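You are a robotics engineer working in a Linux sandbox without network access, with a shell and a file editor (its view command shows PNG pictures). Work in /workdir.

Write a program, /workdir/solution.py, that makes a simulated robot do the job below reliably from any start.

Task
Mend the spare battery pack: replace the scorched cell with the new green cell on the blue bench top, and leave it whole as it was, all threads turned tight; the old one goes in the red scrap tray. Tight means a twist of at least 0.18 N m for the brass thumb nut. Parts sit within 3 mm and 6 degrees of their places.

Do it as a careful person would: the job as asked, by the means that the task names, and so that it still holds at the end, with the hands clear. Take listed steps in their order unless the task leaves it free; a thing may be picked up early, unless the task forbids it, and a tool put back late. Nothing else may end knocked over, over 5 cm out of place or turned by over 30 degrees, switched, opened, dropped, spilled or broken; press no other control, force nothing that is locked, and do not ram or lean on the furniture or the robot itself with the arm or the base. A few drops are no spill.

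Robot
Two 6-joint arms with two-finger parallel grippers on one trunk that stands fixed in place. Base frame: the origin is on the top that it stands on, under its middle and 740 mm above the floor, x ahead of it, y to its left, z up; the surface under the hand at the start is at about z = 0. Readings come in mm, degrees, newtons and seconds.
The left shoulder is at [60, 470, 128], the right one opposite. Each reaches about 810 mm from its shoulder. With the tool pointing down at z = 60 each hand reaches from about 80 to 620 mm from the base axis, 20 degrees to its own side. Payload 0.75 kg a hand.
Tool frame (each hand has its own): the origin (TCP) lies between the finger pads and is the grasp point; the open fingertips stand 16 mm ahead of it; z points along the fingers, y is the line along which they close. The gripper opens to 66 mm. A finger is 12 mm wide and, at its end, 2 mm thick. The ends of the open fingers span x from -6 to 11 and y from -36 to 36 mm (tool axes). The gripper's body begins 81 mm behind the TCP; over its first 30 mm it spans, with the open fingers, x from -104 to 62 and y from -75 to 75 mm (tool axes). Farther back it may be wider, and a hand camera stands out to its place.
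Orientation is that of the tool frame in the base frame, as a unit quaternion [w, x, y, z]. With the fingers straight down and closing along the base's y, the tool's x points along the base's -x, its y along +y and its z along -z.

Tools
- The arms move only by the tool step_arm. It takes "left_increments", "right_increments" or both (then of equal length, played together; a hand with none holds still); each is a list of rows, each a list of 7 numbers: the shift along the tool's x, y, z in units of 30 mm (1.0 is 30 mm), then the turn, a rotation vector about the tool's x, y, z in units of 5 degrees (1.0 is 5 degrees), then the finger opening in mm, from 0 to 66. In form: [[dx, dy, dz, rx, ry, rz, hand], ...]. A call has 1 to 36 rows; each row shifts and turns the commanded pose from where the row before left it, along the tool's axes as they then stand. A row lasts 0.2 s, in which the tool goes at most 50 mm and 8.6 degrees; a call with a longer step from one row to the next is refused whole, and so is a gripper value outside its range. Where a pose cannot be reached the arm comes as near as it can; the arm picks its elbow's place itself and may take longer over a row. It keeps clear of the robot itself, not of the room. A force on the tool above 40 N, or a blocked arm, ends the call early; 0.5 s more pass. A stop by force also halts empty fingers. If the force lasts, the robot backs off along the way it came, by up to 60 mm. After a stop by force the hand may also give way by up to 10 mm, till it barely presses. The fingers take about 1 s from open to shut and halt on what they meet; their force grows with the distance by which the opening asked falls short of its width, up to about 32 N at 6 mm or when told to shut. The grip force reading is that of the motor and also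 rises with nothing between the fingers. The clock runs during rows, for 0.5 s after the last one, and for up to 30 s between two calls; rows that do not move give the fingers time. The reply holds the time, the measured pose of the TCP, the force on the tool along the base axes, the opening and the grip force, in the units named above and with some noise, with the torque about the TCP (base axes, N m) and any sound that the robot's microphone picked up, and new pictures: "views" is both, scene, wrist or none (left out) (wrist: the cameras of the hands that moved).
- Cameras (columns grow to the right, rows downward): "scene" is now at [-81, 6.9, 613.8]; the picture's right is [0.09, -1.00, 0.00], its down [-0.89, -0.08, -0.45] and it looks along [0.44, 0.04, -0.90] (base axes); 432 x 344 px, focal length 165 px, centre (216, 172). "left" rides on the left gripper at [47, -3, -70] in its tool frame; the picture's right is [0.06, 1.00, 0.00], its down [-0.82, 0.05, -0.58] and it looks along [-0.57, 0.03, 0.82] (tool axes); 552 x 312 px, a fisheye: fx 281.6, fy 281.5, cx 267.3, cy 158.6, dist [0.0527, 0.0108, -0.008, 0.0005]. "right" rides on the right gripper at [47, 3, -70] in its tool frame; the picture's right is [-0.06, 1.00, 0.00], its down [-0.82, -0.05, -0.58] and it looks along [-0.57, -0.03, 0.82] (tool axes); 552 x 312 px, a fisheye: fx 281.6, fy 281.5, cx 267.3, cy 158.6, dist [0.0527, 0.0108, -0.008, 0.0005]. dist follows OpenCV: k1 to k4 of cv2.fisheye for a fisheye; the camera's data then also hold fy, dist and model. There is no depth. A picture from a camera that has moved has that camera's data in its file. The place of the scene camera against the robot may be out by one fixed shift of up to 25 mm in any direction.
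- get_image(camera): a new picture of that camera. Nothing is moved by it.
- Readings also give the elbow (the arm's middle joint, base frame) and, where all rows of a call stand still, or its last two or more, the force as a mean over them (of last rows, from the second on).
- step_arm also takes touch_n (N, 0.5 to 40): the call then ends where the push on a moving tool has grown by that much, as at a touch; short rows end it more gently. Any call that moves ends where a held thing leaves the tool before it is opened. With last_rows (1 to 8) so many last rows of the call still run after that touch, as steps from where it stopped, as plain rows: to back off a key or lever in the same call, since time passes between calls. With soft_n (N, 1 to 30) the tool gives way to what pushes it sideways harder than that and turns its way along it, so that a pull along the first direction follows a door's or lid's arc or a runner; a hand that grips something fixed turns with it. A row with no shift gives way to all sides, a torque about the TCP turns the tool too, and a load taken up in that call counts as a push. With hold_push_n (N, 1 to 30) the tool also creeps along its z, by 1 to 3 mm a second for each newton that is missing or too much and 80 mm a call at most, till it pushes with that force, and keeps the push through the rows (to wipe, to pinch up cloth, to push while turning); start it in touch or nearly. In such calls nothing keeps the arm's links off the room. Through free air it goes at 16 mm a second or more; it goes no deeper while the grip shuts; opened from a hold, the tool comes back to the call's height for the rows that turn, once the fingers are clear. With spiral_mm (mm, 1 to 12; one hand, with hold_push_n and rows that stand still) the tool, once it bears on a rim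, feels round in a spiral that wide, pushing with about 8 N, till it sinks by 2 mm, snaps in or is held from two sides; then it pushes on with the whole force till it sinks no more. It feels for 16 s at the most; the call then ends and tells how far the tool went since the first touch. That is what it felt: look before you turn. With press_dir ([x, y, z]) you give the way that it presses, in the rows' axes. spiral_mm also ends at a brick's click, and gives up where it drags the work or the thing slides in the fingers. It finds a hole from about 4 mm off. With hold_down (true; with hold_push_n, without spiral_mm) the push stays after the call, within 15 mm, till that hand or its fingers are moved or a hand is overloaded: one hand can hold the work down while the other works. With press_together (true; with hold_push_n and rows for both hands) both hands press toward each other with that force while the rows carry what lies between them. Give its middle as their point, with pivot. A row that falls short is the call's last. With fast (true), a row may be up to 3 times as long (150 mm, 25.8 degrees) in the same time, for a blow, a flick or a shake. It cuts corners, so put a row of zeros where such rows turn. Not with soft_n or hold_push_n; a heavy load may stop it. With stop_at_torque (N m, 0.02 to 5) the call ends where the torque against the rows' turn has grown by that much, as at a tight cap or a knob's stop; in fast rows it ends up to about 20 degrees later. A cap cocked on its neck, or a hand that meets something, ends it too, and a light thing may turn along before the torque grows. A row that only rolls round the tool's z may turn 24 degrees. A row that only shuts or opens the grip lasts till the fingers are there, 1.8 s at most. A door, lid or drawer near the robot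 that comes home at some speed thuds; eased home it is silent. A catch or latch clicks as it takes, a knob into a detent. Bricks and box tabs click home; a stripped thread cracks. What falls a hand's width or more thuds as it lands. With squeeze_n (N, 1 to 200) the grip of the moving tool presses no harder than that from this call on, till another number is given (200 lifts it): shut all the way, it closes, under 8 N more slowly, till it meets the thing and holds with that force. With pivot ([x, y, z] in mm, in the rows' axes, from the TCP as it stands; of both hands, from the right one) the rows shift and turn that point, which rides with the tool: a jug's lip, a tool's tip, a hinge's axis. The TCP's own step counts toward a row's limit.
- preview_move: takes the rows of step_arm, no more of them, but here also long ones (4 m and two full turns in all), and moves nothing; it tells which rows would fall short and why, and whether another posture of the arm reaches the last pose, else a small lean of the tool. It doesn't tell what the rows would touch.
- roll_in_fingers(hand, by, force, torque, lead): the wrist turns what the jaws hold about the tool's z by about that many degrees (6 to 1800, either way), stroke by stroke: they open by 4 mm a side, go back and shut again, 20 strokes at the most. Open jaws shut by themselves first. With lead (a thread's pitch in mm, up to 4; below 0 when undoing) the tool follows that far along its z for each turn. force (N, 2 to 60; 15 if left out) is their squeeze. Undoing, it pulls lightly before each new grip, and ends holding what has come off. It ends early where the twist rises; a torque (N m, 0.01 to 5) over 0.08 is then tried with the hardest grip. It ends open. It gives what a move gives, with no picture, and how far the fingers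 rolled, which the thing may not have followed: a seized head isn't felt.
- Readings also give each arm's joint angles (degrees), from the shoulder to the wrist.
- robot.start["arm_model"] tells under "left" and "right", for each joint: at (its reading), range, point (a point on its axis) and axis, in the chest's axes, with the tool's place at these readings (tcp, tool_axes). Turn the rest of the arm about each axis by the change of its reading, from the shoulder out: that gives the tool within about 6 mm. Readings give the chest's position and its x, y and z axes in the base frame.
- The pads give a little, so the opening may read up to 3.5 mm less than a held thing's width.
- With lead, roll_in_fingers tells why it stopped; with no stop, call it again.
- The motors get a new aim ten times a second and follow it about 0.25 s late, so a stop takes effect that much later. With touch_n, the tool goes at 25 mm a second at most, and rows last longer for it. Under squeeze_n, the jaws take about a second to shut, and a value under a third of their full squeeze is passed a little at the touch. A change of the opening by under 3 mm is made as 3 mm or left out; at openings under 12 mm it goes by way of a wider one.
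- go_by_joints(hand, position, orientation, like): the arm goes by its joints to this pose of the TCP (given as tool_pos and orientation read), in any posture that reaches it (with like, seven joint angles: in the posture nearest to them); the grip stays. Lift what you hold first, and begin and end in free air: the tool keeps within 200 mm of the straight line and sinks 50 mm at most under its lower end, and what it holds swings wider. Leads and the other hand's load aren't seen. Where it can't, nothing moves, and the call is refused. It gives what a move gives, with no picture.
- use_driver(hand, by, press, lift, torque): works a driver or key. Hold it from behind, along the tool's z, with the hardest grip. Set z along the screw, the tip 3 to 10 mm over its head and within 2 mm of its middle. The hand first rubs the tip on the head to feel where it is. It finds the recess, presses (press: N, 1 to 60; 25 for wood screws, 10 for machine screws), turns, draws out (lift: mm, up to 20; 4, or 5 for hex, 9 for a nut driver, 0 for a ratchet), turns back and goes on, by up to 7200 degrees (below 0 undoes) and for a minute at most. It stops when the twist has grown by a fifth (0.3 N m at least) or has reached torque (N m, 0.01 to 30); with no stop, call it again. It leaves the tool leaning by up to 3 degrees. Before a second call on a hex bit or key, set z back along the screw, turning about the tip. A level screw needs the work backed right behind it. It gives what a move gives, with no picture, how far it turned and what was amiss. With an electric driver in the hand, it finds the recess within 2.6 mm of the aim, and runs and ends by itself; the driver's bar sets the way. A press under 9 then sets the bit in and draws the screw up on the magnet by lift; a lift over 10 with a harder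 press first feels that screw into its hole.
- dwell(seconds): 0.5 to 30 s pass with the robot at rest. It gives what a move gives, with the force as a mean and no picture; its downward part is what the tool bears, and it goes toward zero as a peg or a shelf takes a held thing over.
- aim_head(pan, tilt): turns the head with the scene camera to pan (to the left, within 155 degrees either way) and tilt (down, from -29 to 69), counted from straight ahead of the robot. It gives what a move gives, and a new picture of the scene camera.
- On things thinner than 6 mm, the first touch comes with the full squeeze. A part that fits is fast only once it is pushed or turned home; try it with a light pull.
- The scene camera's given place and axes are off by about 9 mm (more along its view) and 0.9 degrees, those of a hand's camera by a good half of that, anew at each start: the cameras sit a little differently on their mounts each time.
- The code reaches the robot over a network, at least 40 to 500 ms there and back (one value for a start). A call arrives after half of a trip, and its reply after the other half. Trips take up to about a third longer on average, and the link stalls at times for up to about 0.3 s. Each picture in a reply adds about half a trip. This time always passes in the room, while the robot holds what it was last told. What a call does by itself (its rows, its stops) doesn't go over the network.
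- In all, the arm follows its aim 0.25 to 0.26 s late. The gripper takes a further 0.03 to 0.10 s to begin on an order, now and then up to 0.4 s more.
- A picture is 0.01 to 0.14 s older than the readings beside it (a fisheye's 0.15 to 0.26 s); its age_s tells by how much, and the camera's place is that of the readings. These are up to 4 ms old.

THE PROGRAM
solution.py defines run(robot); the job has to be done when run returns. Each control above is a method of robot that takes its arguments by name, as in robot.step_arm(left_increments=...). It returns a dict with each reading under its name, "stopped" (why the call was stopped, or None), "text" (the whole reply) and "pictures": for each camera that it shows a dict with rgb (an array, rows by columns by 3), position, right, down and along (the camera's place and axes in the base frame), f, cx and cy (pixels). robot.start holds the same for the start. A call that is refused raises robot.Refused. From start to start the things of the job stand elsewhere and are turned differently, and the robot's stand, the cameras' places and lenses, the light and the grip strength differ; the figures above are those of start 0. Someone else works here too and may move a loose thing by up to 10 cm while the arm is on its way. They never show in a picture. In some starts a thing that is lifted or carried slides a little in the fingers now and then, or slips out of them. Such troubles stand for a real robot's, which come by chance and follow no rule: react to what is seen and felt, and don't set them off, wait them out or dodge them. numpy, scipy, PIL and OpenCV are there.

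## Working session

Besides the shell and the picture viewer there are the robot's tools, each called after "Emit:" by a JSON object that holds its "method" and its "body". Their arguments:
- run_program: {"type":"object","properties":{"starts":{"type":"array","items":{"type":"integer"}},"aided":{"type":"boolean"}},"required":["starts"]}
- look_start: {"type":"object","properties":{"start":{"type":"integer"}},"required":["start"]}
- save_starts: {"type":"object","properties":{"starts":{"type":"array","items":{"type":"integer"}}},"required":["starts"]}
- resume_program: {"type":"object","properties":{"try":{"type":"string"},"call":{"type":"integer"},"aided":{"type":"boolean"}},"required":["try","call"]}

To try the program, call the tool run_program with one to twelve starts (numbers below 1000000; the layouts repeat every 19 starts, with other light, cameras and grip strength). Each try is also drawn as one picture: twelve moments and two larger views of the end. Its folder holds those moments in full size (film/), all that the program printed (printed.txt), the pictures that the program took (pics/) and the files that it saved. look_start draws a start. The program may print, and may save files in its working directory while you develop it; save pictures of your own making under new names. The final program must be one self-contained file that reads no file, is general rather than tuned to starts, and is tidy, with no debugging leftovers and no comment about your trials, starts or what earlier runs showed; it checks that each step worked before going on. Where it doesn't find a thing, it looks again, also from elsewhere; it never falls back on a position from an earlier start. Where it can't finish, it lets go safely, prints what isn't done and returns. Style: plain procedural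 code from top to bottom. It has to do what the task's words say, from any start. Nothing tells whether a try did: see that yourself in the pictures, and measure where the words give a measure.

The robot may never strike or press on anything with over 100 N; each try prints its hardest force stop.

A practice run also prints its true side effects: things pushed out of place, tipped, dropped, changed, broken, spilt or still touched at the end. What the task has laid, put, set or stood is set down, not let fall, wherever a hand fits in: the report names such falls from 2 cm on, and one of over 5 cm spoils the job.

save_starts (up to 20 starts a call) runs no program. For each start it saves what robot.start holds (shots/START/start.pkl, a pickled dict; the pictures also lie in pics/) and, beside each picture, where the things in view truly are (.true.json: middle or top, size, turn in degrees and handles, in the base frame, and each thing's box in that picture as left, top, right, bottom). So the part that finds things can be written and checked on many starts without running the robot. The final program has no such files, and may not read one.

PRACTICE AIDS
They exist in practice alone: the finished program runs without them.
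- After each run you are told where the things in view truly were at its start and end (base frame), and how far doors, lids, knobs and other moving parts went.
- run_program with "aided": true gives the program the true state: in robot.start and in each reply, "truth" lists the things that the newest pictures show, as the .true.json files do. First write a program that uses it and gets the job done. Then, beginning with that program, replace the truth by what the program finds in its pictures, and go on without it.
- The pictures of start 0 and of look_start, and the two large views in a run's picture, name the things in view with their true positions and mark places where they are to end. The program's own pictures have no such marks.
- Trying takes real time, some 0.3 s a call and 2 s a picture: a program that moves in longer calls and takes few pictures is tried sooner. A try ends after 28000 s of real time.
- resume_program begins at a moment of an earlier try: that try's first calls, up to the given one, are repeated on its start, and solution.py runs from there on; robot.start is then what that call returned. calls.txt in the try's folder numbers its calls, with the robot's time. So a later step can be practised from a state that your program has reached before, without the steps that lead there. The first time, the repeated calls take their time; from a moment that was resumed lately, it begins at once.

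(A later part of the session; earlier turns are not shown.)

Emit:
{"method": "run_program", "body": {"starts": [1000,1001,1002,1003,1004,1005,1006,1007,1008,1009,1010,1011]}}

```text
start 1000: the program ran to its end; ended at 1531 s after 783 calls; force stops 0; side effects: none; picture: runs/033_start1000/film.png
truly, at the start (base frame, mm): battery pack base middle [48.0, 194.0, 63.0], turned -112.0 degrees; green cell middle [102.0, -79.0, 22.0], turned -90.0 degrees; battery pack hood middle [48.0, 194.0, 65.0], turned -112.0 degrees; brass thumb nut middle [82.0, 280.0, 124.0], turned -112.0 degrees; brass thumb nut middle [14.0, 109.0, 124.0], turned -112.0 degrees; scrap top [140.0, -205.0, 4.0], turned -90.0 degrees; safety goggles middle [410.0, -370.0, 37.0], turned -115.0 degrees; bench meter range knob middle [274.0, 529.0, 50.0], turned to 0.0 degrees (shut 0.0, open 180.0); battery leaflet middle [390.0, 28.0, 133.0], turned -96.0 degrees; bench meter middle [395.0, 600.0, 45.0], turned -85.0 degrees; red scrap tray middle [140.0, -205.0, 16.0], turned -90.0 degrees
truly, at the end (base frame, mm): battery pack base middle [47.0, 196.0, 63.0], turned -112.0 degrees; battery pack hood middle [47.0, 195.0, 65.0], turned -113.0 degrees; brass thumb nut middle [82.0, 281.0, 124.0], turned 178.0 degrees; brass thumb nut middle [13.0, 110.0, 124.0], turned 100.0 degrees; scorched cell middle [132.0, -198.0, 20.0], turned -30.0 degrees; scrap top [143.0, -205.0, 4.0], turned -90.0 degrees; bench meter range knob middle [274.0, 529.0, 50.0], turned to 0.0 degrees (shut 0.0, open 180.0); safety goggles middle [410.0, -370.0, 37.0], turned -115.0 degrees; bench meter middle [395.0, 600.0, 45.0], turned -85.0 degrees; red scrap tray middle [143.0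, -205.0, 16.0], turned -90.0 degrees
truly, parts that move: bench meter range knob turns from 0 (shut) to 180 (open) degrees: 0 at the start, 0 to 0 on the way, 0 at the end
The pack is mended.

start 1001: the program ran to its end; ended at 1367 s after 669 calls; force stops 0; side effects: none; picture: runs/033_start1001/film.png
truly, at the start (base frame, mm): battery pack base middle [267.0, 160.0, 63.0], turned -64.0 degrees; green cell middle [252.0, -79.0, 22.0], turned -90.0 degrees; battery pack hood middle [267.0, 160.0, 65.0], turned -64.0 degrees; brass thumb nut middle [226.0, 242.0, 124.0], turned -64.0 degrees; brass thumb nut middle [308.0, 77.0, 124.0], turned -64.0 degrees; scrap top [290.0, -205.0, 4.0], turned -90.0 degrees; bench meter range knob middle [424.0, 529.0, 50.0], turned to 0.0 degrees (shut 0.0, open 180.0); bench meter middle [545.0, 600.0, 45.0], turned -85.0 degrees; safety goggles middle [560.0, -370.0, 37.0], turned -115.0 degrees; battery leaflet middle [526.0, 123.0, 133.0], turned -85.0 degrees; red scrap tray middle [290.0, -205.0, 16.0], turned -90.0 degrees
truly, at the end (base frame, mm): battery pack base middle [267.0, 160.0, 63.0], turned -64.0 degrees; battery pack hood middle [266.0, 160.0, 65.0], turned -64.0 degrees; brass thumb nut middle [226.0, 243.0, 124.0], turned -144.0 degrees; brass thumb nut middle [307.0, 77.0, 124.0], turned -136.0 degrees; scorched cell middle [291.0, -204.0, 20.0], turned -29.0 degrees; scrap top [290.0, -205.0, 4.0], turned -90.0 degrees; bench meter range knob middle [424.0, 529.0, 50.0], turned to 0.0 degrees (shut 0.0, open 180.0); safety goggles middle [560.0, -370.0, 37.0], turned -115.0 degrees; red scrap tray middle [290.0, -205.0, 16.0], turned -90.0 degrees; bench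 meter middle [545.0, 600.0, 45.0], turned -85.0 degrees; battery leaflet middle [526.0, 123.0, 133.0], turned -85.0 degrees
truly, parts that move: bench meter range knob turns from 0 (shut) to 180 (open) degrees: 0 at the start, 0 to 0 on the way, 0 at the end
Trying again: the board slipped out of the left hand.
The pack is mended.

start 1002: the program ran to its end; ended at 1412 s after 596 calls; force stops 0; side effects: none; picture: runs/033_start1002/film.png
truly, at the start (base frame, mm): battery pack base middle [269.0, 181.0, 63.0], turned -25.0 degrees; green cell middle [302.0, -79.0, 22.0], turned -90.0 degrees; battery pack hood middle [269.0, 181.0, 65.0], turned -25.0 degrees; brass thumb nut middle [185.0, 220.0, 124.0], turned -25.0 degrees; brass thumb nut middle [352.0, 143.0, 124.0], turned -25.0 degrees; scrap top [340.0, -205.0, 4.0], turned -90.0 degrees; red scrap tray middle [340.0, -205.0, 16.0], turned -90.0 degrees; safety goggles middle [610.0, -370.0, 37.0], turned -115.0 degrees
truly, at the end (base frame, mm): battery pack base middle [269.0, 183.0, 63.0], turned -25.0 degrees; battery pack hood middle [268.0, 183.0, 65.0], turned -25.0 degrees; brass thumb nut middle [185.0, 222.0, 124.0], turned -110.0 degrees; brass thumb nut middle [352.0, 144.0, 124.0], turned -64.0 degrees; scorched cell middle [344.0, -205.0, 20.0], turned -60.0 degrees; scrap top [340.0, -205.0, 4.0], turned -90.0 degrees; red scrap tray middle [340.0, -205.0, 16.0], turned -90.0 degrees; safety goggles middle [610.0, -370.0, 37.0], turned -115.0 degrees; bench meter middle [595.0, 600.0, 45.0], turned -85.0 degrees
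truly, parts that move: bench meter range knob turns from 0 (shut) to 180 (open) degrees: 0 at the start, 0 to 0 on the way, 0 at the end
The pack is mended.

start 1003: the program ran to its end; ended at 1401 s after 642 calls; force stops 0; side effects: none; picture: runs/033_start1003/film.png
truly, at the start (base frame, mm): battery pack base middle [163.0, 1.0, 63.0], turned -96.0 degrees; green cell middle [302.0, -179.0, 22.0], turned -90.0 degrees; battery pack hood middle [163.0, 1.0, 65.0], turned -96.0 degrees; brass thumb nut middle [173.0, 93.0, 124.0], turned -96.0 degrees; brass thumb nut middle [154.0, -90.0, 124.0], turned -96.0 degrees; scrap top [323.0, -84.0, 4.0], turned -91.0 degrees; red scrap tray middle [323.0, -84.0, 16.0], turned -91.0 degrees; battery leaflet middle [543.0, -86.0, 133.0], turned -88.0 degrees; bench meter range knob middle [474.0, 429.0, 50.0], turned to 0.0 degrees (shut 0.0, open 180.0)
truly, at the end (base frame, mm): battery pack base middle [163.0, 2.0, 63.0], turned -96.0 degrees; battery pack hood middle [163.0, 3.0, 65.0], turned -96.0 degrees; brass thumb nut middle [173.0, 93.0, 124.0], turned 176.0 degrees; brass thumb nut middle [154.0, -90.0, 124.0], turned -173.0 degrees; scorched cell middle [326.0, -84.0, 20.0], turned -31.0 degrees; scrap top [323.0, -84.0, 4.0], turned -91.0 degrees; bench meter range knob middle [474.0, 429.0, 50.0], turned to 0.0 degrees (shut 0.0, open 180.0); safety goggles middle [610.0, -470.0, 37.0], turned -115.0 degrees; bench meter middle [596.0, 500.0, 45.0], turned -85.0 degrees
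truly, parts that move: bench meter range knob turns from 0 (shut) to 180 (open) degrees: 0 at the start, 0 to 0 on the way, 0 at the end
The pack is mended.

start 1004: the program ran to its end; ended at 1420 s after 645 calls; force stops 0; side effects: none; picture: runs/033_start1004/film.png
truly, at the start (base frame, mm): battery pack base middle [202.0, 102.0, 63.0], turned -80.0 degrees; green cell middle [152.0, -129.0, 22.0], turned -90.0 degrees; battery pack hood middle [202.0, 102.0, 65.0], turned -80.0 degrees; brass thumb nut middle [185.0, 193.0, 124.0], turned -80.0 degrees; brass thumb nut middle [219.0, 12.0, 124.0], turned -80.0 degrees; scrap top [190.0, -255.0, 4.0], turned -90.0 degrees; battery leaflet middle [411.0, 108.0, 133.0], turned -86.0 degrees; red scrap tray middle [190.0, -255.0, 16.0], turned -90.0 degrees; bench meter range knob middle [324.0, 479.0, 50.0], turned to 0.0 degrees (shut 0.0, open 180.0)
truly, at the end (base frame, mm): battery pack base middle [202.0, 103.0, 63.0], turned -79.0 degrees; battery pack hood middle [201.0, 102.0, 65.0], turned -79.0 degrees; brass thumb nut middle [185.0, 194.0, 124.0], turned -154.0 degrees; brass thumb nut middle [218.0, 13.0, 124.0], turned -175.0 degrees; scorched cell middle [193.0, -256.0, 20.0], turned -30.0 degrees; scrap top [190.0, -255.0, 4.0], turned -90.0 degrees; bench meter range knob middle [324.0, 479.0, 50.0], turned to 0.0 degrees (shut 0.0, open 180.0); safety goggles middle [460.0, -420.0, 37.0], turned -115.0 degrees; bench meter middle [446.0, 550.0, 45.0], turned -85.0 degrees; red scrap tray middle [190.0, -255.0, 16.0], turned -90.0 degrees; battery leaflet middle [411.0, 108.0, 133.0], turned -86.0 degrees
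truly, parts that move: bench meter range knob turns from 0 (shut) to 180 (open) degrees: 0 at the start, 0 to 0 on the way, 0 at the end
The pack is mended.

start 1005: the program ran to its end; ended at 1410 s after 603 calls; force stops 0; side effects: none; picture: runs/033_start1005/film.png
truly, at the start (base frame, mm): battery pack base middle [182.0, -8.0, 63.0], turned -88.0 degrees; green cell middle [152.0, -179.0, 22.0], turned -90.0 degrees; battery pack hood middle [182.0, -8.0, 65.0], turned -88.0 degrees; brass thumb nut middle [178.0, 84.0, 124.0], turned -88.0 degrees; brass thumb nut middle [185.0, -100.0, 124.0], turned -88.0 degrees; scrap top [190.0, -305.0, 4.0], turned -90.0 degrees; battery leaflet middle [406.0, 85.0, 133.0], turned -95.0 degrees; red scrap tray middle [190.0, -305.0, 16.0], turned -90.0 degrees; safety goggles middle [460.0, -470.0, 37.0], turned -115.0 degrees; bench meter range knob middle [324.0, 429.0, 50.0], turned to 0.0 degrees (shut 0.0, open 180.0)
truly, at the end (base frame, mm): battery pack base middle [182.0, -8.0, 63.0], turned -88.0 degrees; battery pack hood middle [181.0, -9.0, 65.0], turned -87.0 degrees; brass thumb nut middle [178.0, 84.0, 124.0], turned -172.0 degrees; brass thumb nut middle [185.0, -100.0, 124.0], turned -160.0 degrees; scorched cell middle [187.0, -301.0, 20.0], turned -30.0 degrees; scrap top [197.0, -306.0, 4.0], turned -90.0 degrees; bench meter range knob middle [324.0, 429.0, 50.0], turned to 0.0 degrees (shut 0.0, open 180.0); safety goggles middle [460.0, -470.0, 37.0], turned -115.0 degrees; bench meter middle [446.0, 500.0, 45.0], turned -85.0 degrees; red scrap tray middle [197.0, -306.0, 16.0], turned -90.0 degrees; battery leaflet middle [406.0, 85.0, 133.0],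 turned -95.0 degrees
truly, parts that move: bench meter range knob turns from 0 (shut) to 180 (open) degrees: 0 at the start, 0 to 0 on the way, 0 at the end
The pack is mended.

start 1006: the program ran to its end; ended at 565 s after 239 calls; force stops 4, the hardest at 51 N; side effects: none; picture: runs/033_start1006/film.png
truly, at the start (base frame, mm): battery pack base middle [160.0, 133.0, 63.0], turned -120.0 degrees; green cell middle [252.0, -129.0, 22.0], turned -90.0 degrees; battery pack hood middle [160.0, 133.0, 65.0], turned -120.0 degrees; brass thumb nut middle [206.0, 213.0, 124.0], turned -120.0 degrees; brass thumb nut middle [113.0, 54.0, 124.0], turned -120.0 degrees; scrap top [290.0, -255.0, 4.0], turned -90.0 degrees; bench meter range knob middle [424.0, 479.0, 50.0], turned to 0.0 degrees (shut 0.0, open 180.0); safety goggles middle [560.0, -420.0, 37.0], turned -115.0 degrees; bench meter middle [545.0, 550.0, 45.0], turned -85.0 degrees; red scrap tray middle [290.0, -255.0, 16.0], turned -90.0 degrees; battery leaflet middle [544.0, 65.0, 133.0], turned -83.0 degrees
truly, at the end (base frame, mm): battery pack base middle [157.0, 133.0, 63.0], turned -119.0 degrees; green cell middle [252.0, -129.0, 22.0], turned -90.0 degrees; battery pack hood middle [157.0, 133.0, 65.0], turned -119.0 degrees; brass thumb nut middle [202.0, 214.0, 124.0], turned -119.0 degrees; brass thumb nut middle [129.0, 62.0, 129.0], turned -76.0 degrees; scrap top [290.0, -255.0, 4.0], turned -90.0 degrees; bench meter range knob middle [424.0, 479.0, 50.0], turned to 0.0 degrees (shut 0.0, open 180.0); red scrap tray middle [290.0, -255.0, 16.0], turned -90.0 degrees; safety goggles middle [560.0, -420.0, 37.0], turned -115.0 degrees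; bench meter middle [545.0, 550.0, 45.0], turned -85.0 degrees
truly, parts that move: bench meter range knob turns from 0 (shut) to 180 (open) degrees: 0 at the start, 0 to 0 on the way, 0 at the end
Trying again: the nut slipped out of the left hand.
Trying again: the left arm is held up on its way.
Trying again: the hand does not get round the nut.
Trying again: the left arm is held up on its way.
Trying again: the left arm is held up on its way.
Stopped: the left arm is held up on its way. Not done: take off a nut, take off a nut, take off the hood, take off the board, take off the spacer, find the scorched cell and the tray, scrap the old cell, fit the new cell, put back the spacer, put back the board, put back the hood, screw on a nut, screw on a nut.

start 1007: the program ran to its end; ended at 1354 s after 638 calls; force stops 0; side effects: none; picture: runs/033_start1007/film.png
truly, at the start (base frame, mm): battery pack base middle [175.0, 52.0, 63.0], turned -95.0 degrees; green cell middle [302.0, -79.0, 22.0], turned -90.0 degrees; battery pack hood middle [175.0, 52.0, 65.0], turned -95.0 degrees; brass thumb nut middle [183.0, 144.0, 124.0], turned -95.0 degrees; brass thumb nut middle [166.0, -39.0, 124.0], turned -95.0 degrees; scrap top [340.0, -205.0, 4.0], turned -90.0 degrees; battery leaflet middle [499.0, 217.0, 133.0], turned -82.0 degrees; red scrap tray middle [340.0, -205.0, 16.0], turned -90.0 degrees; bench meter range knob middle [474.0, 529.0, 50.0], turned to 0.0 degrees (shut 0.0, open 180.0)
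truly, at the end (base frame, mm): battery pack base middle [174.0, 53.0, 63.0], turned -95.0 degrees; battery pack hood middle [175.0, 54.0, 65.0], turned -95.0 degrees; brass thumb nut middle [183.0, 144.0, 124.0], turned -151.0 degrees; brass thumb nut middle [166.0, -39.0, 124.0], turned -172.0 degrees; scorched cell middle [345.0, -208.0, 20.0], turned -59.0 degrees; scrap top [341.0, -208.0, 4.0], turned -90.0 degrees; battery leaflet middle [499.0, 217.0, 133.0], turned -82.0 degrees; red scrap tray middle [341.0, -208.0, 16.0], turned -90.0 degrees; safety goggles middle [610.0, -370.0, 37.0], turned -115.0 degrees; bench meter middle [596.0, 600.0, 45.0], turned -85.0 degrees
truly, parts that move: bench meter range knob turns from 0 (shut) to 180 (open) degrees: 0 at the start, 0 to 0 on the way, 0 at the end
The pack is mended.

start 1008: the program ran to its end; ended at 1266 s after 589 calls; force stops 0; side effects: none; picture: runs/033_start1008/film.png
truly, at the start (base frame, mm): battery pack base middle [254.0, 160.0, 63.0], turned -130.0 degrees; green cell middle [302.0, -79.0, 22.0], turned -90.0 degrees; battery pack hood middle [254.0, 160.0, 65.0], turned -130.0 degrees; brass thumb nut middle [313.0, 231.0, 124.0], turned -130.0 degrees; brass thumb nut middle [195.0, 90.0, 124.0], turned -130.0 degrees; scrap top [340.0, -205.0, 4.0], turned -90.0 degrees; bench meter middle [595.0, 600.0, 45.0], turned -85.0 degrees; red scrap tray middle [340.0, -205.0, 16.0], turned -90.0 degrees; safety goggles middle [610.0, -370.0, 37.0], turned -115.0 degrees
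truly, at the end (base frame, mm): battery pack base middle [253.0, 161.0, 63.0], turned -130.0 degrees; battery pack hood middle [253.0, 160.0, 65.0], turned -130.0 degrees; brass thumb nut middle [313.0, 231.0, 124.0], turned 148.0 degrees; brass thumb nut middle [194.0, 91.0, 124.0], turned 157.0 degrees; scorched cell middle [342.0, -205.0, 20.0], turned -59.0 degrees; scrap top [340.0, -205.0, 4.0], turned -90.0 degrees; bench meter range knob middle [474.0, 529.0, 50.0], turned to 0.0 degrees (shut 0.0, open 180.0); red scrap tray middle [340.0, -205.0, 16.0], turned -90.0 degrees; safety goggles middle [610.0, -370.0, 37.0], turned -115.0 degrees; bench meter middle [595.0, 600.0, 45.0], turned -85.0 degrees
truly, parts that move: bench meter range knob turns from 0 (shut) to 180 (open) degrees: 0 at the start, 0 to 0 on the way, 0 at the end
The pack is mended.

start 1009: the program ran to its end; ended at 721 s after 236 calls; force stops 0; side effects: bp nut1 on the floor; picture: runs/033_start1009/film.png
truly, at the start (base frame, mm): battery pack base middle [140.0, 156.0, 63.0], turned -15.0 degrees; green cell middle [302.0, -79.0, 22.0], turned -90.0 degrees; battery pack hood middle [140.0, 156.0, 65.0], turned -15.0 degrees; brass thumb nut middle [51.0, 181.0, 124.0], turned -15.0 degrees; brass thumb nut middle [228.0, 132.0, 124.0], turned -15.0 degrees; scrap top [375.0, 38.0, 4.0], turned 11.0 degrees; battery leaflet middle [578.0, 187.0, 133.0], turned -91.0 degrees; safety goggles middle [610.0, -370.0, 37.0], turned -115.0 degrees; red scrap tray middle [375.0, 38.0, 16.0], turned 11.0 degrees
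truly, at the end (base frame, mm): battery pack base middle [140.0, 156.0, 63.0], turned -15.0 degrees; green cell middle [302.0, -79.0, 22.0], turned -90.0 degrees; battery pack hood middle [140.0, 156.0, 65.0], turned -15.0 degrees; brass thumb nut middle [228.0, 132.0, 124.0], turned -15.0 degrees; scrap top [375.0, 38.0, 4.0], turned 11.0 degrees; bench meter range knob middle [474.0, 529.0, 50.0], turned to 0.0 degrees (shut 0.0, open 180.0); safety goggles middle [610.0, -370.0, 37.0], turned -115.0 degrees; bench meter middle [595.0, 600.0, 45.0], turned -85.0 degrees; battery leaflet middle [578.0, 187.0, 133.0], turned -91.0 degrees
truly, parts that move: bench meter range knob turns from 0 (shut) to 180 (open) degrees: 0 at the start, 0 to 0 on the way, 0 at the end
Trying again: the nut slipped out of the left hand.
Trying again: the nut cannot be found.
Trying again: the nut cannot be found.
Trying again: the nut cannot be found.
Trying again: the nut cannot be found.
Stopped: the nut cannot be found. Not done: take off a nut, take off a nut, take off the hood, take off the board, take off the spacer, find the scorched cell and the tray, scrap the old cell, fit the new cell, put back the spacer, put back the board, put back the hood, screw on a nut, screw on a nut.

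start 1010: the program ran to its end; ended at 1392 s after 630 calls; force stops 0; side effects: none; picture: runs/033_start1010/film.png
truly, at the start (base frame, mm): battery pack base middle [155.0, 118.0, 63.0], turned -86.0 degrees; green cell middle [202.0, -79.0, 22.0], turned -90.0 degrees; battery pack hood middle [155.0, 118.0, 65.0], turned -86.0 degrees; brass thumb nut middle [149.0, 209.0, 124.0], turned -86.0 degrees; brass thumb nut middle [161.0, 26.0, 124.0], turned -86.0 degrees; scrap top [240.0, -205.0, 4.0], turned -90.0 degrees; bench meter range knob middle [374.0, 529.0, 50.0], turned to 0.0 degrees (shut 0.0, open 180.0); battery leaflet middle [394.0, 236.0, 133.0], turned -104.0 degrees; bench meter middle [495.0, 600.0, 45.0], turned -85.0 degrees; safety goggles middle [510.0, -370.0, 37.0], turned -115.0 degrees; red scrap tray middle [240.0, -205.0, 16.0], turned -90.0 degrees
truly, at the end (base frame, mm): battery pack base middle [154.0, 119.0, 63.0], turned -87.0 degrees; battery pack hood middle [154.0, 118.0, 65.0], turned -87.0 degrees; brass thumb nut middle [148.0, 210.0, 124.0], turned 97.0 degrees; brass thumb nut middle [159.0, 27.0, 124.0], turned -176.0 degrees; scorched cell middle [244.0, -205.0, 20.0], turned -30.0 degrees; scrap top [240.0, -205.0, 4.0], turned -90.0 degrees; bench meter range knob middle [374.0, 529.0, 50.0], turned to 0.0 degrees (shut 0.0, open 180.0); battery leaflet middle [395.0, 236.0, 133.0], turned -104.0 degrees; safety goggles middle [510.0, -370.0, 37.0], turned -115.0 degrees; bench meter middle [495.0, 600.0, 45.0], turned -85.0 degrees; red scrap tray middle [240.0, -205.0, 16.0], turned -90.0 degrees
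truly, parts that move: bench meter range knob turns from 0 (shut) to 180 (open) degrees: 0 at the start, 0 to 0 on the way, 0 at the end
Trying again: the hood slipped out of the left hand.
Trying again: the nut slipped out of the left hand.
The pack is mended.

start 1011: the program ran to its end; ended at 1564 s after 629 calls; force stops 0; side effects: none; picture: runs/033_start1011/film.png
truly, at the start (base frame, mm): battery pack base middle [207.0, 92.0, 63.0], turned -51.0 degrees; green cell middle [252.0, -179.0, 22.0], turned -90.0 degrees; battery pack hood middle [207.0, 92.0, 65.0], turned -51.0 degrees; brass thumb nut middle [149.0, 164.0, 124.0], turned -51.0 degrees; brass thumb nut middle [264.0, 21.0, 124.0], turned -51.0 degrees; scrap top [290.0, -305.0, 4.0], turned -90.0 degrees; bench meter range knob middle [424.0, 429.0, 50.0], turned to 0.0 degrees (shut 0.0, open 180.0); bench meter middle [546.0, 500.0, 45.0], turned -85.0 degrees; battery leaflet middle [546.0, 68.0, 133.0], turned -85.0 degrees; red scrap tray middle [290.0, -305.0, 16.0], turned -90.0 degrees
truly, at the end (base frame, mm): battery pack base middle [207.0, 94.0, 63.0], turned -51.0 degrees; battery pack hood middle [207.0, 94.0, 65.0], turned -51.0 degrees; brass thumb nut middle [149.0, 165.0, 124.0], turned -123.0 degrees; brass thumb nut middle [265.0, 22.0, 124.0], turned 64.0 degrees; scorched cell middle [290.0, -299.0, 20.0], turned -60.0 degrees; scrap top [293.0, -307.0, 4.0], turned -90.0 degrees; bench meter range knob middle [424.0, 429.0, 50.0], turned to 0.0 degrees (shut 0.0, open 180.0); red scrap tray middle [293.0, -307.0, 16.0], turned -90.0 degrees; safety goggles middle [560.0, -470.0, 37.0], turned -115.0 degrees; bench meter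 middle [546.0, 500.0, 45.0], turned -85.0 degrees
truly, parts that move: bench meter range knob turns from 0 (shut) to 180 (open) degrees: 0 at the start, 0 to 0 on the way, 0 at the end
Trying again: the old cell slipped out of the left hand.
The pack is mended.
```

View /workdir/runs/033_start1006/film.png

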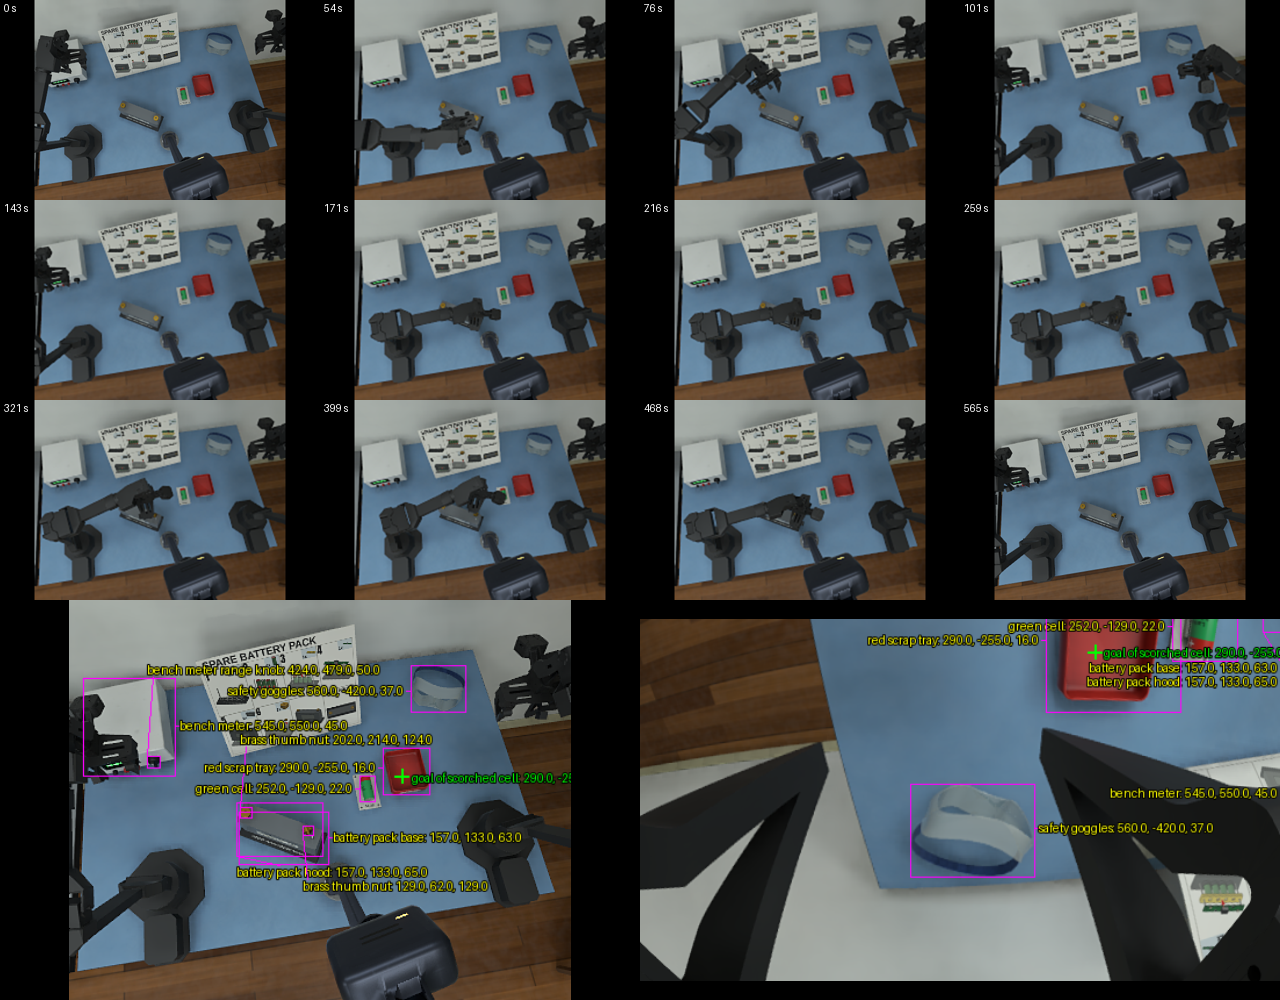

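View /workdir/runs/033_start1009/film.png

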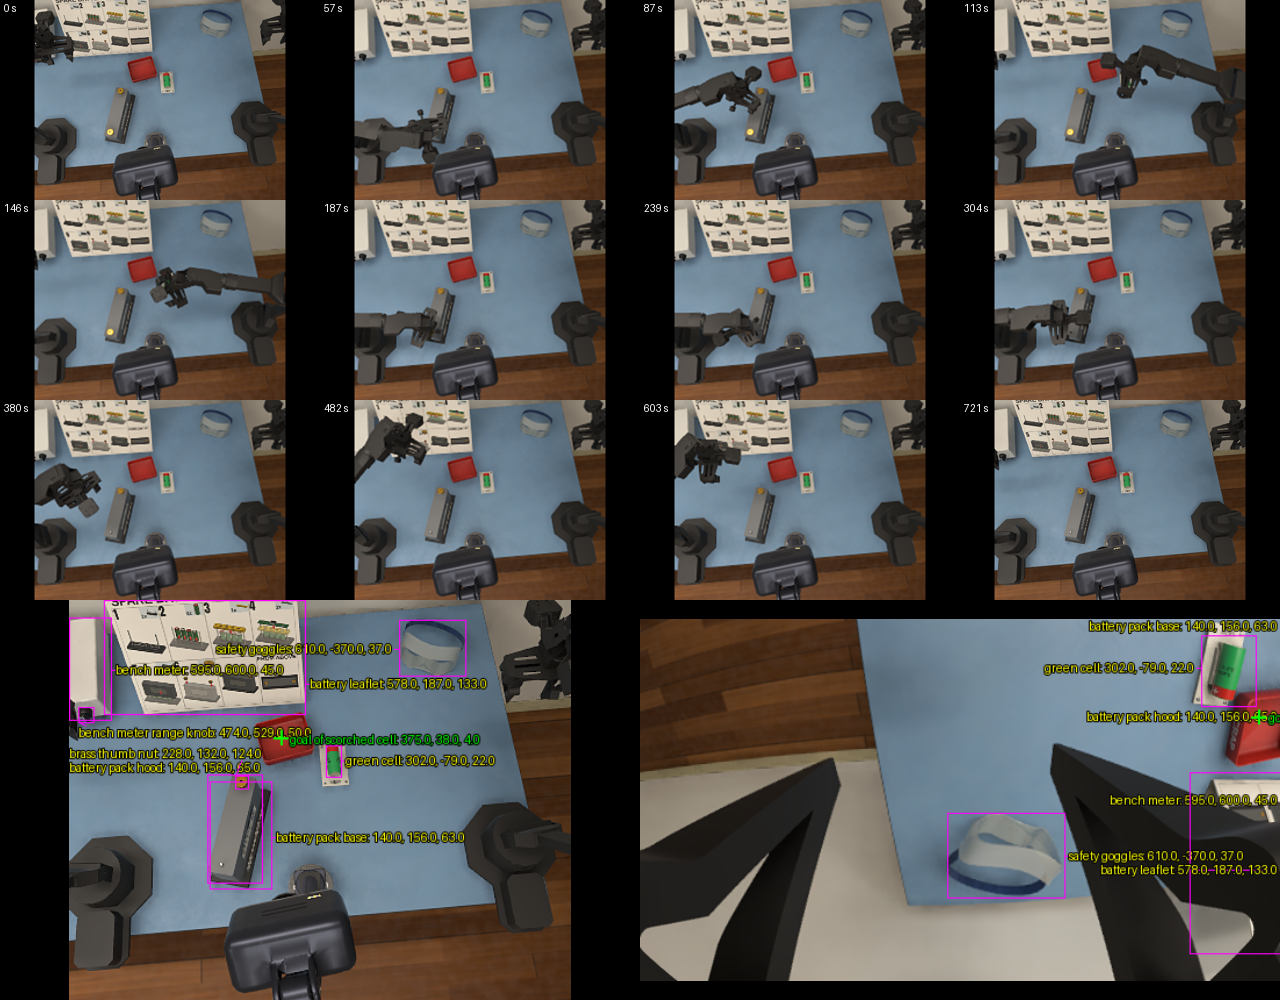

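```bash
cd /workdir; ls runs/033_start1006 runs/033_start1006/pics | head -80; sed -n 60,160p runs/033_start1006/calls.txt | cut -c1-220
```

```text
runs/033_start1006:
calls.txt
film
film.png
pics
printed.txt
solution.py

runs/033_start1006/pics:
000_left.json
000_left.png
000_right.json
000_right.png
000_scene.json
000_scene.png
003_left.json
003_left.png
006_left.json
006_left.png
008_left.json
008_left.png
012_left.json
012_left.png
015_left.json
015_left.png
018_left.json
018_left.png
021_left.json
021_left.png
024_left.json
024_left.png
027_left.json
027_left.png
031_right.json
031_right.png
034_right.json
034_right.png
036_right.json
036_right.png
039_right.json
039_right.png
042_right.json
042_right.png
044_right.json
044_right.png
047_right.json
047_right.png
050_right.json
050_right.png
052_right.json
052_right.png
057_left.json
057_left.png
060_left.json
060_left.png
115_left.json
115_left.png
118_left.json
118_left.png
121_left.json
121_left.png
124_left.json
124_left.png
128_left.json
128_left.png
130_left.json
130_left.png
135_left.json
135_left.png
137_left.json
137_left.png
139_left.json
139_left.png
142_left.json
142_left.png
144_left.json
144_left.png
146_left.json
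146_left.png
148_left.json
60 187.6 s step_arm
61 190.4 s step_arm
62 191.8 s step_arm
63 194.0 s step_arm
64 197.0 s step_arm
65 198.4 s step_arm
66 200.7 s step_arm
67 203.4 s step_arm
68 204.8 s step_arm
69 207.1 s step_arm
70 209.9 s step_arm
71 211.3 s step_arm
72 213.5 s step_arm
73 216.3 s step_arm
74 217.5 s step_arm
75 219.7 s step_arm
76 222.5 s step_arm
77 223.9 s step_arm
78 226.1 s step_arm
79 228.9 s step_arm
80 230.3 s step_arm
81 232.6 s step_arm
82 235.4 s step_arm
83 236.9 s step_arm
84 239.1 s step_arm
85 241.9 s step_arm
86 243.1 s step_arm
87 245.3 s step_arm
88 248.1 s step_arm
89 249.6 s step_arm
90 250.6 s step_arm
91 251.4 s step_arm
92 258.7 s step_arm
93 259.5 s step_arm
94 263.5 s step_arm
95 269.1 s step_arm
96 269.9 s step_arm
97 274.3 s step_arm
98 275.1 s step_arm
99 278.6 s go_by_joints
100 279.4 s go_by_joints
101 280.8 s step_arm
102 281.6 s step_arm
103 283.4 s step_arm
104 284.2 s step_arm
105 285.6 s step_arm
106 287.2 s step_arm
107 288.9 s step_arm
108 289.7 s step_arm
109 293.2 s step_arm
110 294.0 s step_arm
111 299.4 s step_arm
112 300.2 s step_arm
113 305.0 s step_arm
114 305.8 s step_arm
115 308.8 s step_arm
116 309.6 s step_arm
117 314.4 s step_arm
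118 315.2 s step_arm
119 320.6 s step_arm
120 321.4 s step_arm
121 323.9 s step_arm
122 324.7 s step_arm
123 326.1 s step_arm
124 328.8 s step_arm
125 331.2 s step_arm
126 332.0 s step_arm
127 334.5 s step_arm
128 336.9 s step_arm
129 337.7 s step_arm
130 340.1 s step_arm
131 340.9 s step_arm
132 344.0 s step_arm
133 346.2 s step_arm
134 347.0 s step_arm
135 349.2 s step_arm
136 351.7 s step_arm
137 352.5 s step_arm
138 354.7 s step_arm
139 355.5 s step_arm
140 358.8 s step_arm
141 361.2 s step_arm
142 363.8 s step_arm
143 364.6 s step_arm
144 367.0 s step_arm
145 369.9 s step_arm
146 370.8 s step_arm
147 373.4 s step_arm
148 374.3 s step_arm
149 378.6 s step_arm
150 379.5 s step_arm
151 384.1 s step_arm
152 384.9 s step_arm
153 387.8 s step_arm
154 390.1 s step_arm
155 390.9 s step_arm
156 392.9 s step_arm
157 394.8 s step_arm
158 395.6 s step_arm
159 398.8 s step_arm
160 399.6 s step_arm
```

```bash
cd /workdir && cat dev/sf.py; cat dev/t64.py; ls runs/033_start1009/pics | grep png | tr '\n' ' '; echo; ls runs/033_start1006/pics | grep png | tr '\n' ' '; echo; sed -n 90,135p runs/033_start1009/calls.txt | tr '\n' ';'; cat runs/033_start1006/pics/128_left.json; ls runs/033_start1009/film
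```

```text
import sys; exec(open('/workdir/dev/core.py').read())
import argparse
p=argparse.ArgumentParser(); p.add_argument('run'); p.add_argument('calls',nargs='+',type=int); p.add_argument('-c',type=int,default=2); p.add_argument('-s',type=float,default=1.5); p.add_argument('-p',action='store_true')
a=p.parse_args(); os.path.exists('/workdir/dev/a.png') and os.remove('/workdir/dev/a.png'); show_fits(a.run,a.calls,a.c,a.s,a.p)
import pickle,glob,numpy as np,re
np.set_printoptions(suppress=True,precision=0)
for d in sorted(glob.glob('/workdir/runs/0[12]*')):
    try: T=pickle.load(open(d+'/trace.pkl','rb')); L=open(d+'/log.txt').read()
    except Exception: continue
    for m in re.finditer(r'\[(\d+)\] (?:! AGAIN|STOPPED) the (.*?) slipped',L):
        c=int(m.group(1)); t={x['call']:x for x in T}
        if c not in t: continue
        step=re.findall(r'== (\d+) ',L[:m.start()])[-1]
        print(d[-13:],m.group(2),'step',step,'call',c,(t[c]['stopped'] or '')[:18],'z',[round(t[k]['tool'][2,3]) for k in range(c-4,c+1)],'dxy',round(np.linalg.norm(t[c]['tool'][:2,3]-t[c-1]['tool'][:2,3])),t[c]['by'][-4:],'thud' if f'[{c}] TEXT heard: thud' in L else '', 'dt',round(t[c]['t']-t[c-1]['t'],1))
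000_left.png 000_right.png 000_scene.png 003_left.png 006_left.png 008_left.png 012_left.png 015_left.png 018_left.png 021_left.png 024_left.png 027_left.png 031_right.png 034_right.png 036_right.png 039_right.png 043_right.png 046_right.png 048_right.png 051_right.png 054_right.png 061_left.png 064_left.png 101_left.png 104_left.png 107_left.png 110_left.png 114_left.png 118_left.png 121_left.png 123_left.png 126_left.png 128_left.png 130_left.png 132_left.png 135_left.png 137_left.png 139_left.png 142_left.png 144_left.png 146_left.png 149_left.png 151_left.png 153_left.png 155_left.png 158_left.png 160_left.png 162_left.png 164_left.png 166_left.png 169_left.png 171_left.png 173_left.png 175_left.png 178_left.png 180_left.png 182_left.png 184_left.png 187_left.png 190_left.png 192_left.png 194_left.png 196_left.png 199_left.png 201_left.png 203_left.png 205_left.png 207_left.png 210_left.png 212_left.png 214_left.png 217_left.png 219_left.png 222_left.png 224_left.png 226_left.png 228_left.png 230_left.png 232_left.png 235_left.png 237_left.png 239_left.png 241_left.png 243_left.png 246_left.png 249_left.png 251_left.png 253_left.png 255_left.png 257_left.png 259_left.png 262_left.png 264_left.png 266_left.png 268_left.png 270_left.png 272_left.png 275_left.png 277_left.png 
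000_left.png 000_right.png 000_scene.png 003_left.png 006_left.png 008_left.png 012_left.png 015_left.png 018_left.png 021_left.png 024_left.png 027_left.png 031_right.png 034_right.png 036_right.png 039_right.png 042_right.png 044_right.png 047_right.png 050_right.png 052_right.png 057_left.png 060_left.png 115_left.png 118_left.png 121_left.png 124_left.png 128_left.png 130_left.png 135_left.png 137_left.png 139_left.png 142_left.png 144_left.png 146_left.png 148_left.png 151_left.png 155_left.png 158_left.png 161_left.png 164_left.png 167_left.png 169_left.png 174_left.png 177_left.png 179_left.png 182_left.png 184_left.png 187_left.png 190_left.png 193_left.png 196_left.png 199_left.png 201_left.png 205_left.png 208_left.png 210_left.png 213_left.png 216_left.png 219_left.png 222_left.png 225_left.png 227_left.png 230_left.png 234_left.png 236_left.png 239_left.png 242_left.png 244_left.png 248_left.png 251_left.png 253_left.png 255_left.png 257_left.png 265_left.png 268_left.png 270_left.png 
90 303.0 s step_arm;91 304.0 s step_arm;92 309.2 s step_arm;93 310.3 s step_arm;94 316.8 s step_arm;95 317.8 s step_arm;96 321.4 s step_arm;97 322.5 s step_arm;98 325.8 s step_arm;99 326.8 s step_arm;100 331.9 s step_arm;101 333.0 s step_arm;102 337.4 s step_arm;103 338.4 s step_arm;104 342.1 s step_arm;105 343.2 s step_arm;106 347.3 s step_arm;107 348.3 s step_arm;108 352.6 s step_arm;109 353.6 s step_arm;110 358.3 s step_arm;111 359.3 s step_arm;112 364.1 s step_arm;113 365.2 s step_arm;114 372.0 s step_arm;115 373.1 s step_arm;116 380.5 s step_arm;117 381.5 s step_arm;118 386.6 s step_arm;119 387.7 s step_arm;120 389.6 s step_arm;121 390.7 s step_arm;122 396.5 s step_arm;123 397.5 s step_arm;124 404.1 s step_arm;125 405.1 s step_arm;126 408.5 s step_arm;127 409.5 s step_arm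;128 412.8 s step_arm;129 413.9 s step_arm;130 419.0 s step_arm;131 420.0 s step_arm;132 424.5 s step_arm;133 425.6 s step_arm;134 429.6 s step_arm;135 430.7 s step_arm;{"position": [103.9, 100.2, 209.9], "right": [0.9651, 0.2601, 0.0294], "down": [0.2004, -0.8063, 0.5564], "along": [0.1685, -0.5312, -0.8304], "f": 281.6, "cx": 267.3, "cy": 158.6, "fy": 281.5, "dist": [0.0527, 0.0108, -0.008, 0.0005], "model": "fisheye", "age_s": 0.215}00_0s.png
01_57s.png
02_87s.png
03_113s.png
04_146s.png
05_187s.png
06_239s.png
07_304s.png
08_380s.png
09_482s.png
10_603s.png
11_721s.png
```

```bash
cd /workdir && cat > dev/mos.py <<'E'
import sys,cv2,numpy as np,glob
run=sys.argv[1]; cols=int(sys.argv[2]); ims=[]
for c in sys.argv[3:]:
    f=glob.glob(f'/workdir/runs/{run}/pics/{int(c):03d}_*.png')[0]; im=cv2.imread(f)
    cv2.putText(im,c,(5,20),0,0.7,(0,255,255),2); ims.append(im)
while len(ims)%cols: ims.append(ims[0]*0)
cv2.imwrite('/workdir/dev/a.png',np.vstack([np.hstack(ims[i:i+cols]) for i in range(0,len(ims),cols)]))
E
python3 dev/mos.py 033_start1006 3 124 128 130 135 137 139 142 144 146 148 151 155 && cp dev/a.png dev/b.png; python3 dev/mos.py 033_start1009 3 107 110 114 118 121 123 126 128 130 132 135 137; python3 dev/t64.py
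```

```text
s/022_start23 nut step 1 call 90 stopped in row 6 ( z [167, 168, 174, 175, 51] dxy 5 ['move_over', 'travel', 'follow', 'play']  dt 1.9
s/022_start25 old cell step 7 call 286 stopped (left hand z [204, 94, 93, 86, 87] dxy 2 ['park', 'set_down', 'glide', 'hop']  dt 0.7
s/022_start34 nut step 2 call 150 stopped in row 6 ( z [166, 167, 174, 174, 50] dxy 3 ['move_over', 'travel', 'follow', 'play']  dt 2.1
s/022_start37 nut step 2 call 166 stopped in row 1 ( z [142, 141, 141, 165, 166] dxy 0 ['pick', 'look_past_load', 'look', 'play']  dt 0.8
s/026_start24 hood step 3 call 183 stopped in row 7 ( z [126, 110, 109, 109, 167] dxy 1 ['shift', 'travel', 'follow', 'play']  dt 2.0
s/026_start27 new cell step 8 call 346  z [206, 197, 177, 158, 145] dxy 5 ['insert', 'lower_in', 'glide', 'hop']  dt 0.9
/027_start125 nut step 12 call 459 stopped in row 4 ( z [33, 21, 20, 20, 50] dxy 0 ['shift', 'travel', 'follow', 'play']  dt 2.1
/027_start130 hood step 3 call 168 stopped in row 8 ( z [124, 109, 108, 108, 185] dxy 0 ['shift', 'travel', 'follow', 'play']  dt 2.6
/027_start130 hood step 11 call 413 stopped in row 6 ( z [94, 94, 123, 123, 200] dxy 1 ['shift', 'travel', 'follow', 'play'] thud dt 2.1
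s/027_start21 nut step 2 call 147 stopped in row 4 ( z [153, 142, 142, 142, 169] dxy 1 ['shift', 'travel', 'follow', 'play']  dt 1.7
/028_start128 nut step 2 call 144 stopped in row 4 ( z [152, 141, 140, 140, 166] dxy 1 ['shift', 'travel', 'follow', 'play']  dt 1.6
/028_start128 nut step 2 call 173  z [152, 142, 141, 141, 168] dxy 1 ['shift', 'travel', 'follow', 'play']  dt 1.5
/028_start128 board step 10 call 432 stopped in row 4 ( z [39, 29, 29, 29, 59] dxy 1 ['shift', 'travel', 'follow', 'play']  dt 2.1
/028_start132 spacer step 9 call 366 stopped in row 6 ( z [17, 17, 47, 47, 118] dxy 1 ['shift', 'travel', 'follow', 'play']  dt 2.7
/028_start142 board step 4 call 216 stopped in row 7 ( z [111, 175, 175, 181, 179] dxy 175 ['move_over', 'travel', 'follow', 'play'] thud dt 2.7
/028_start145 board step 4 call 284 stopped in row 11  z [174, 174, 180, 178, 69] dxy 2 ['move_over', 'travel', 'follow', 'play'] thud dt 2.9
```

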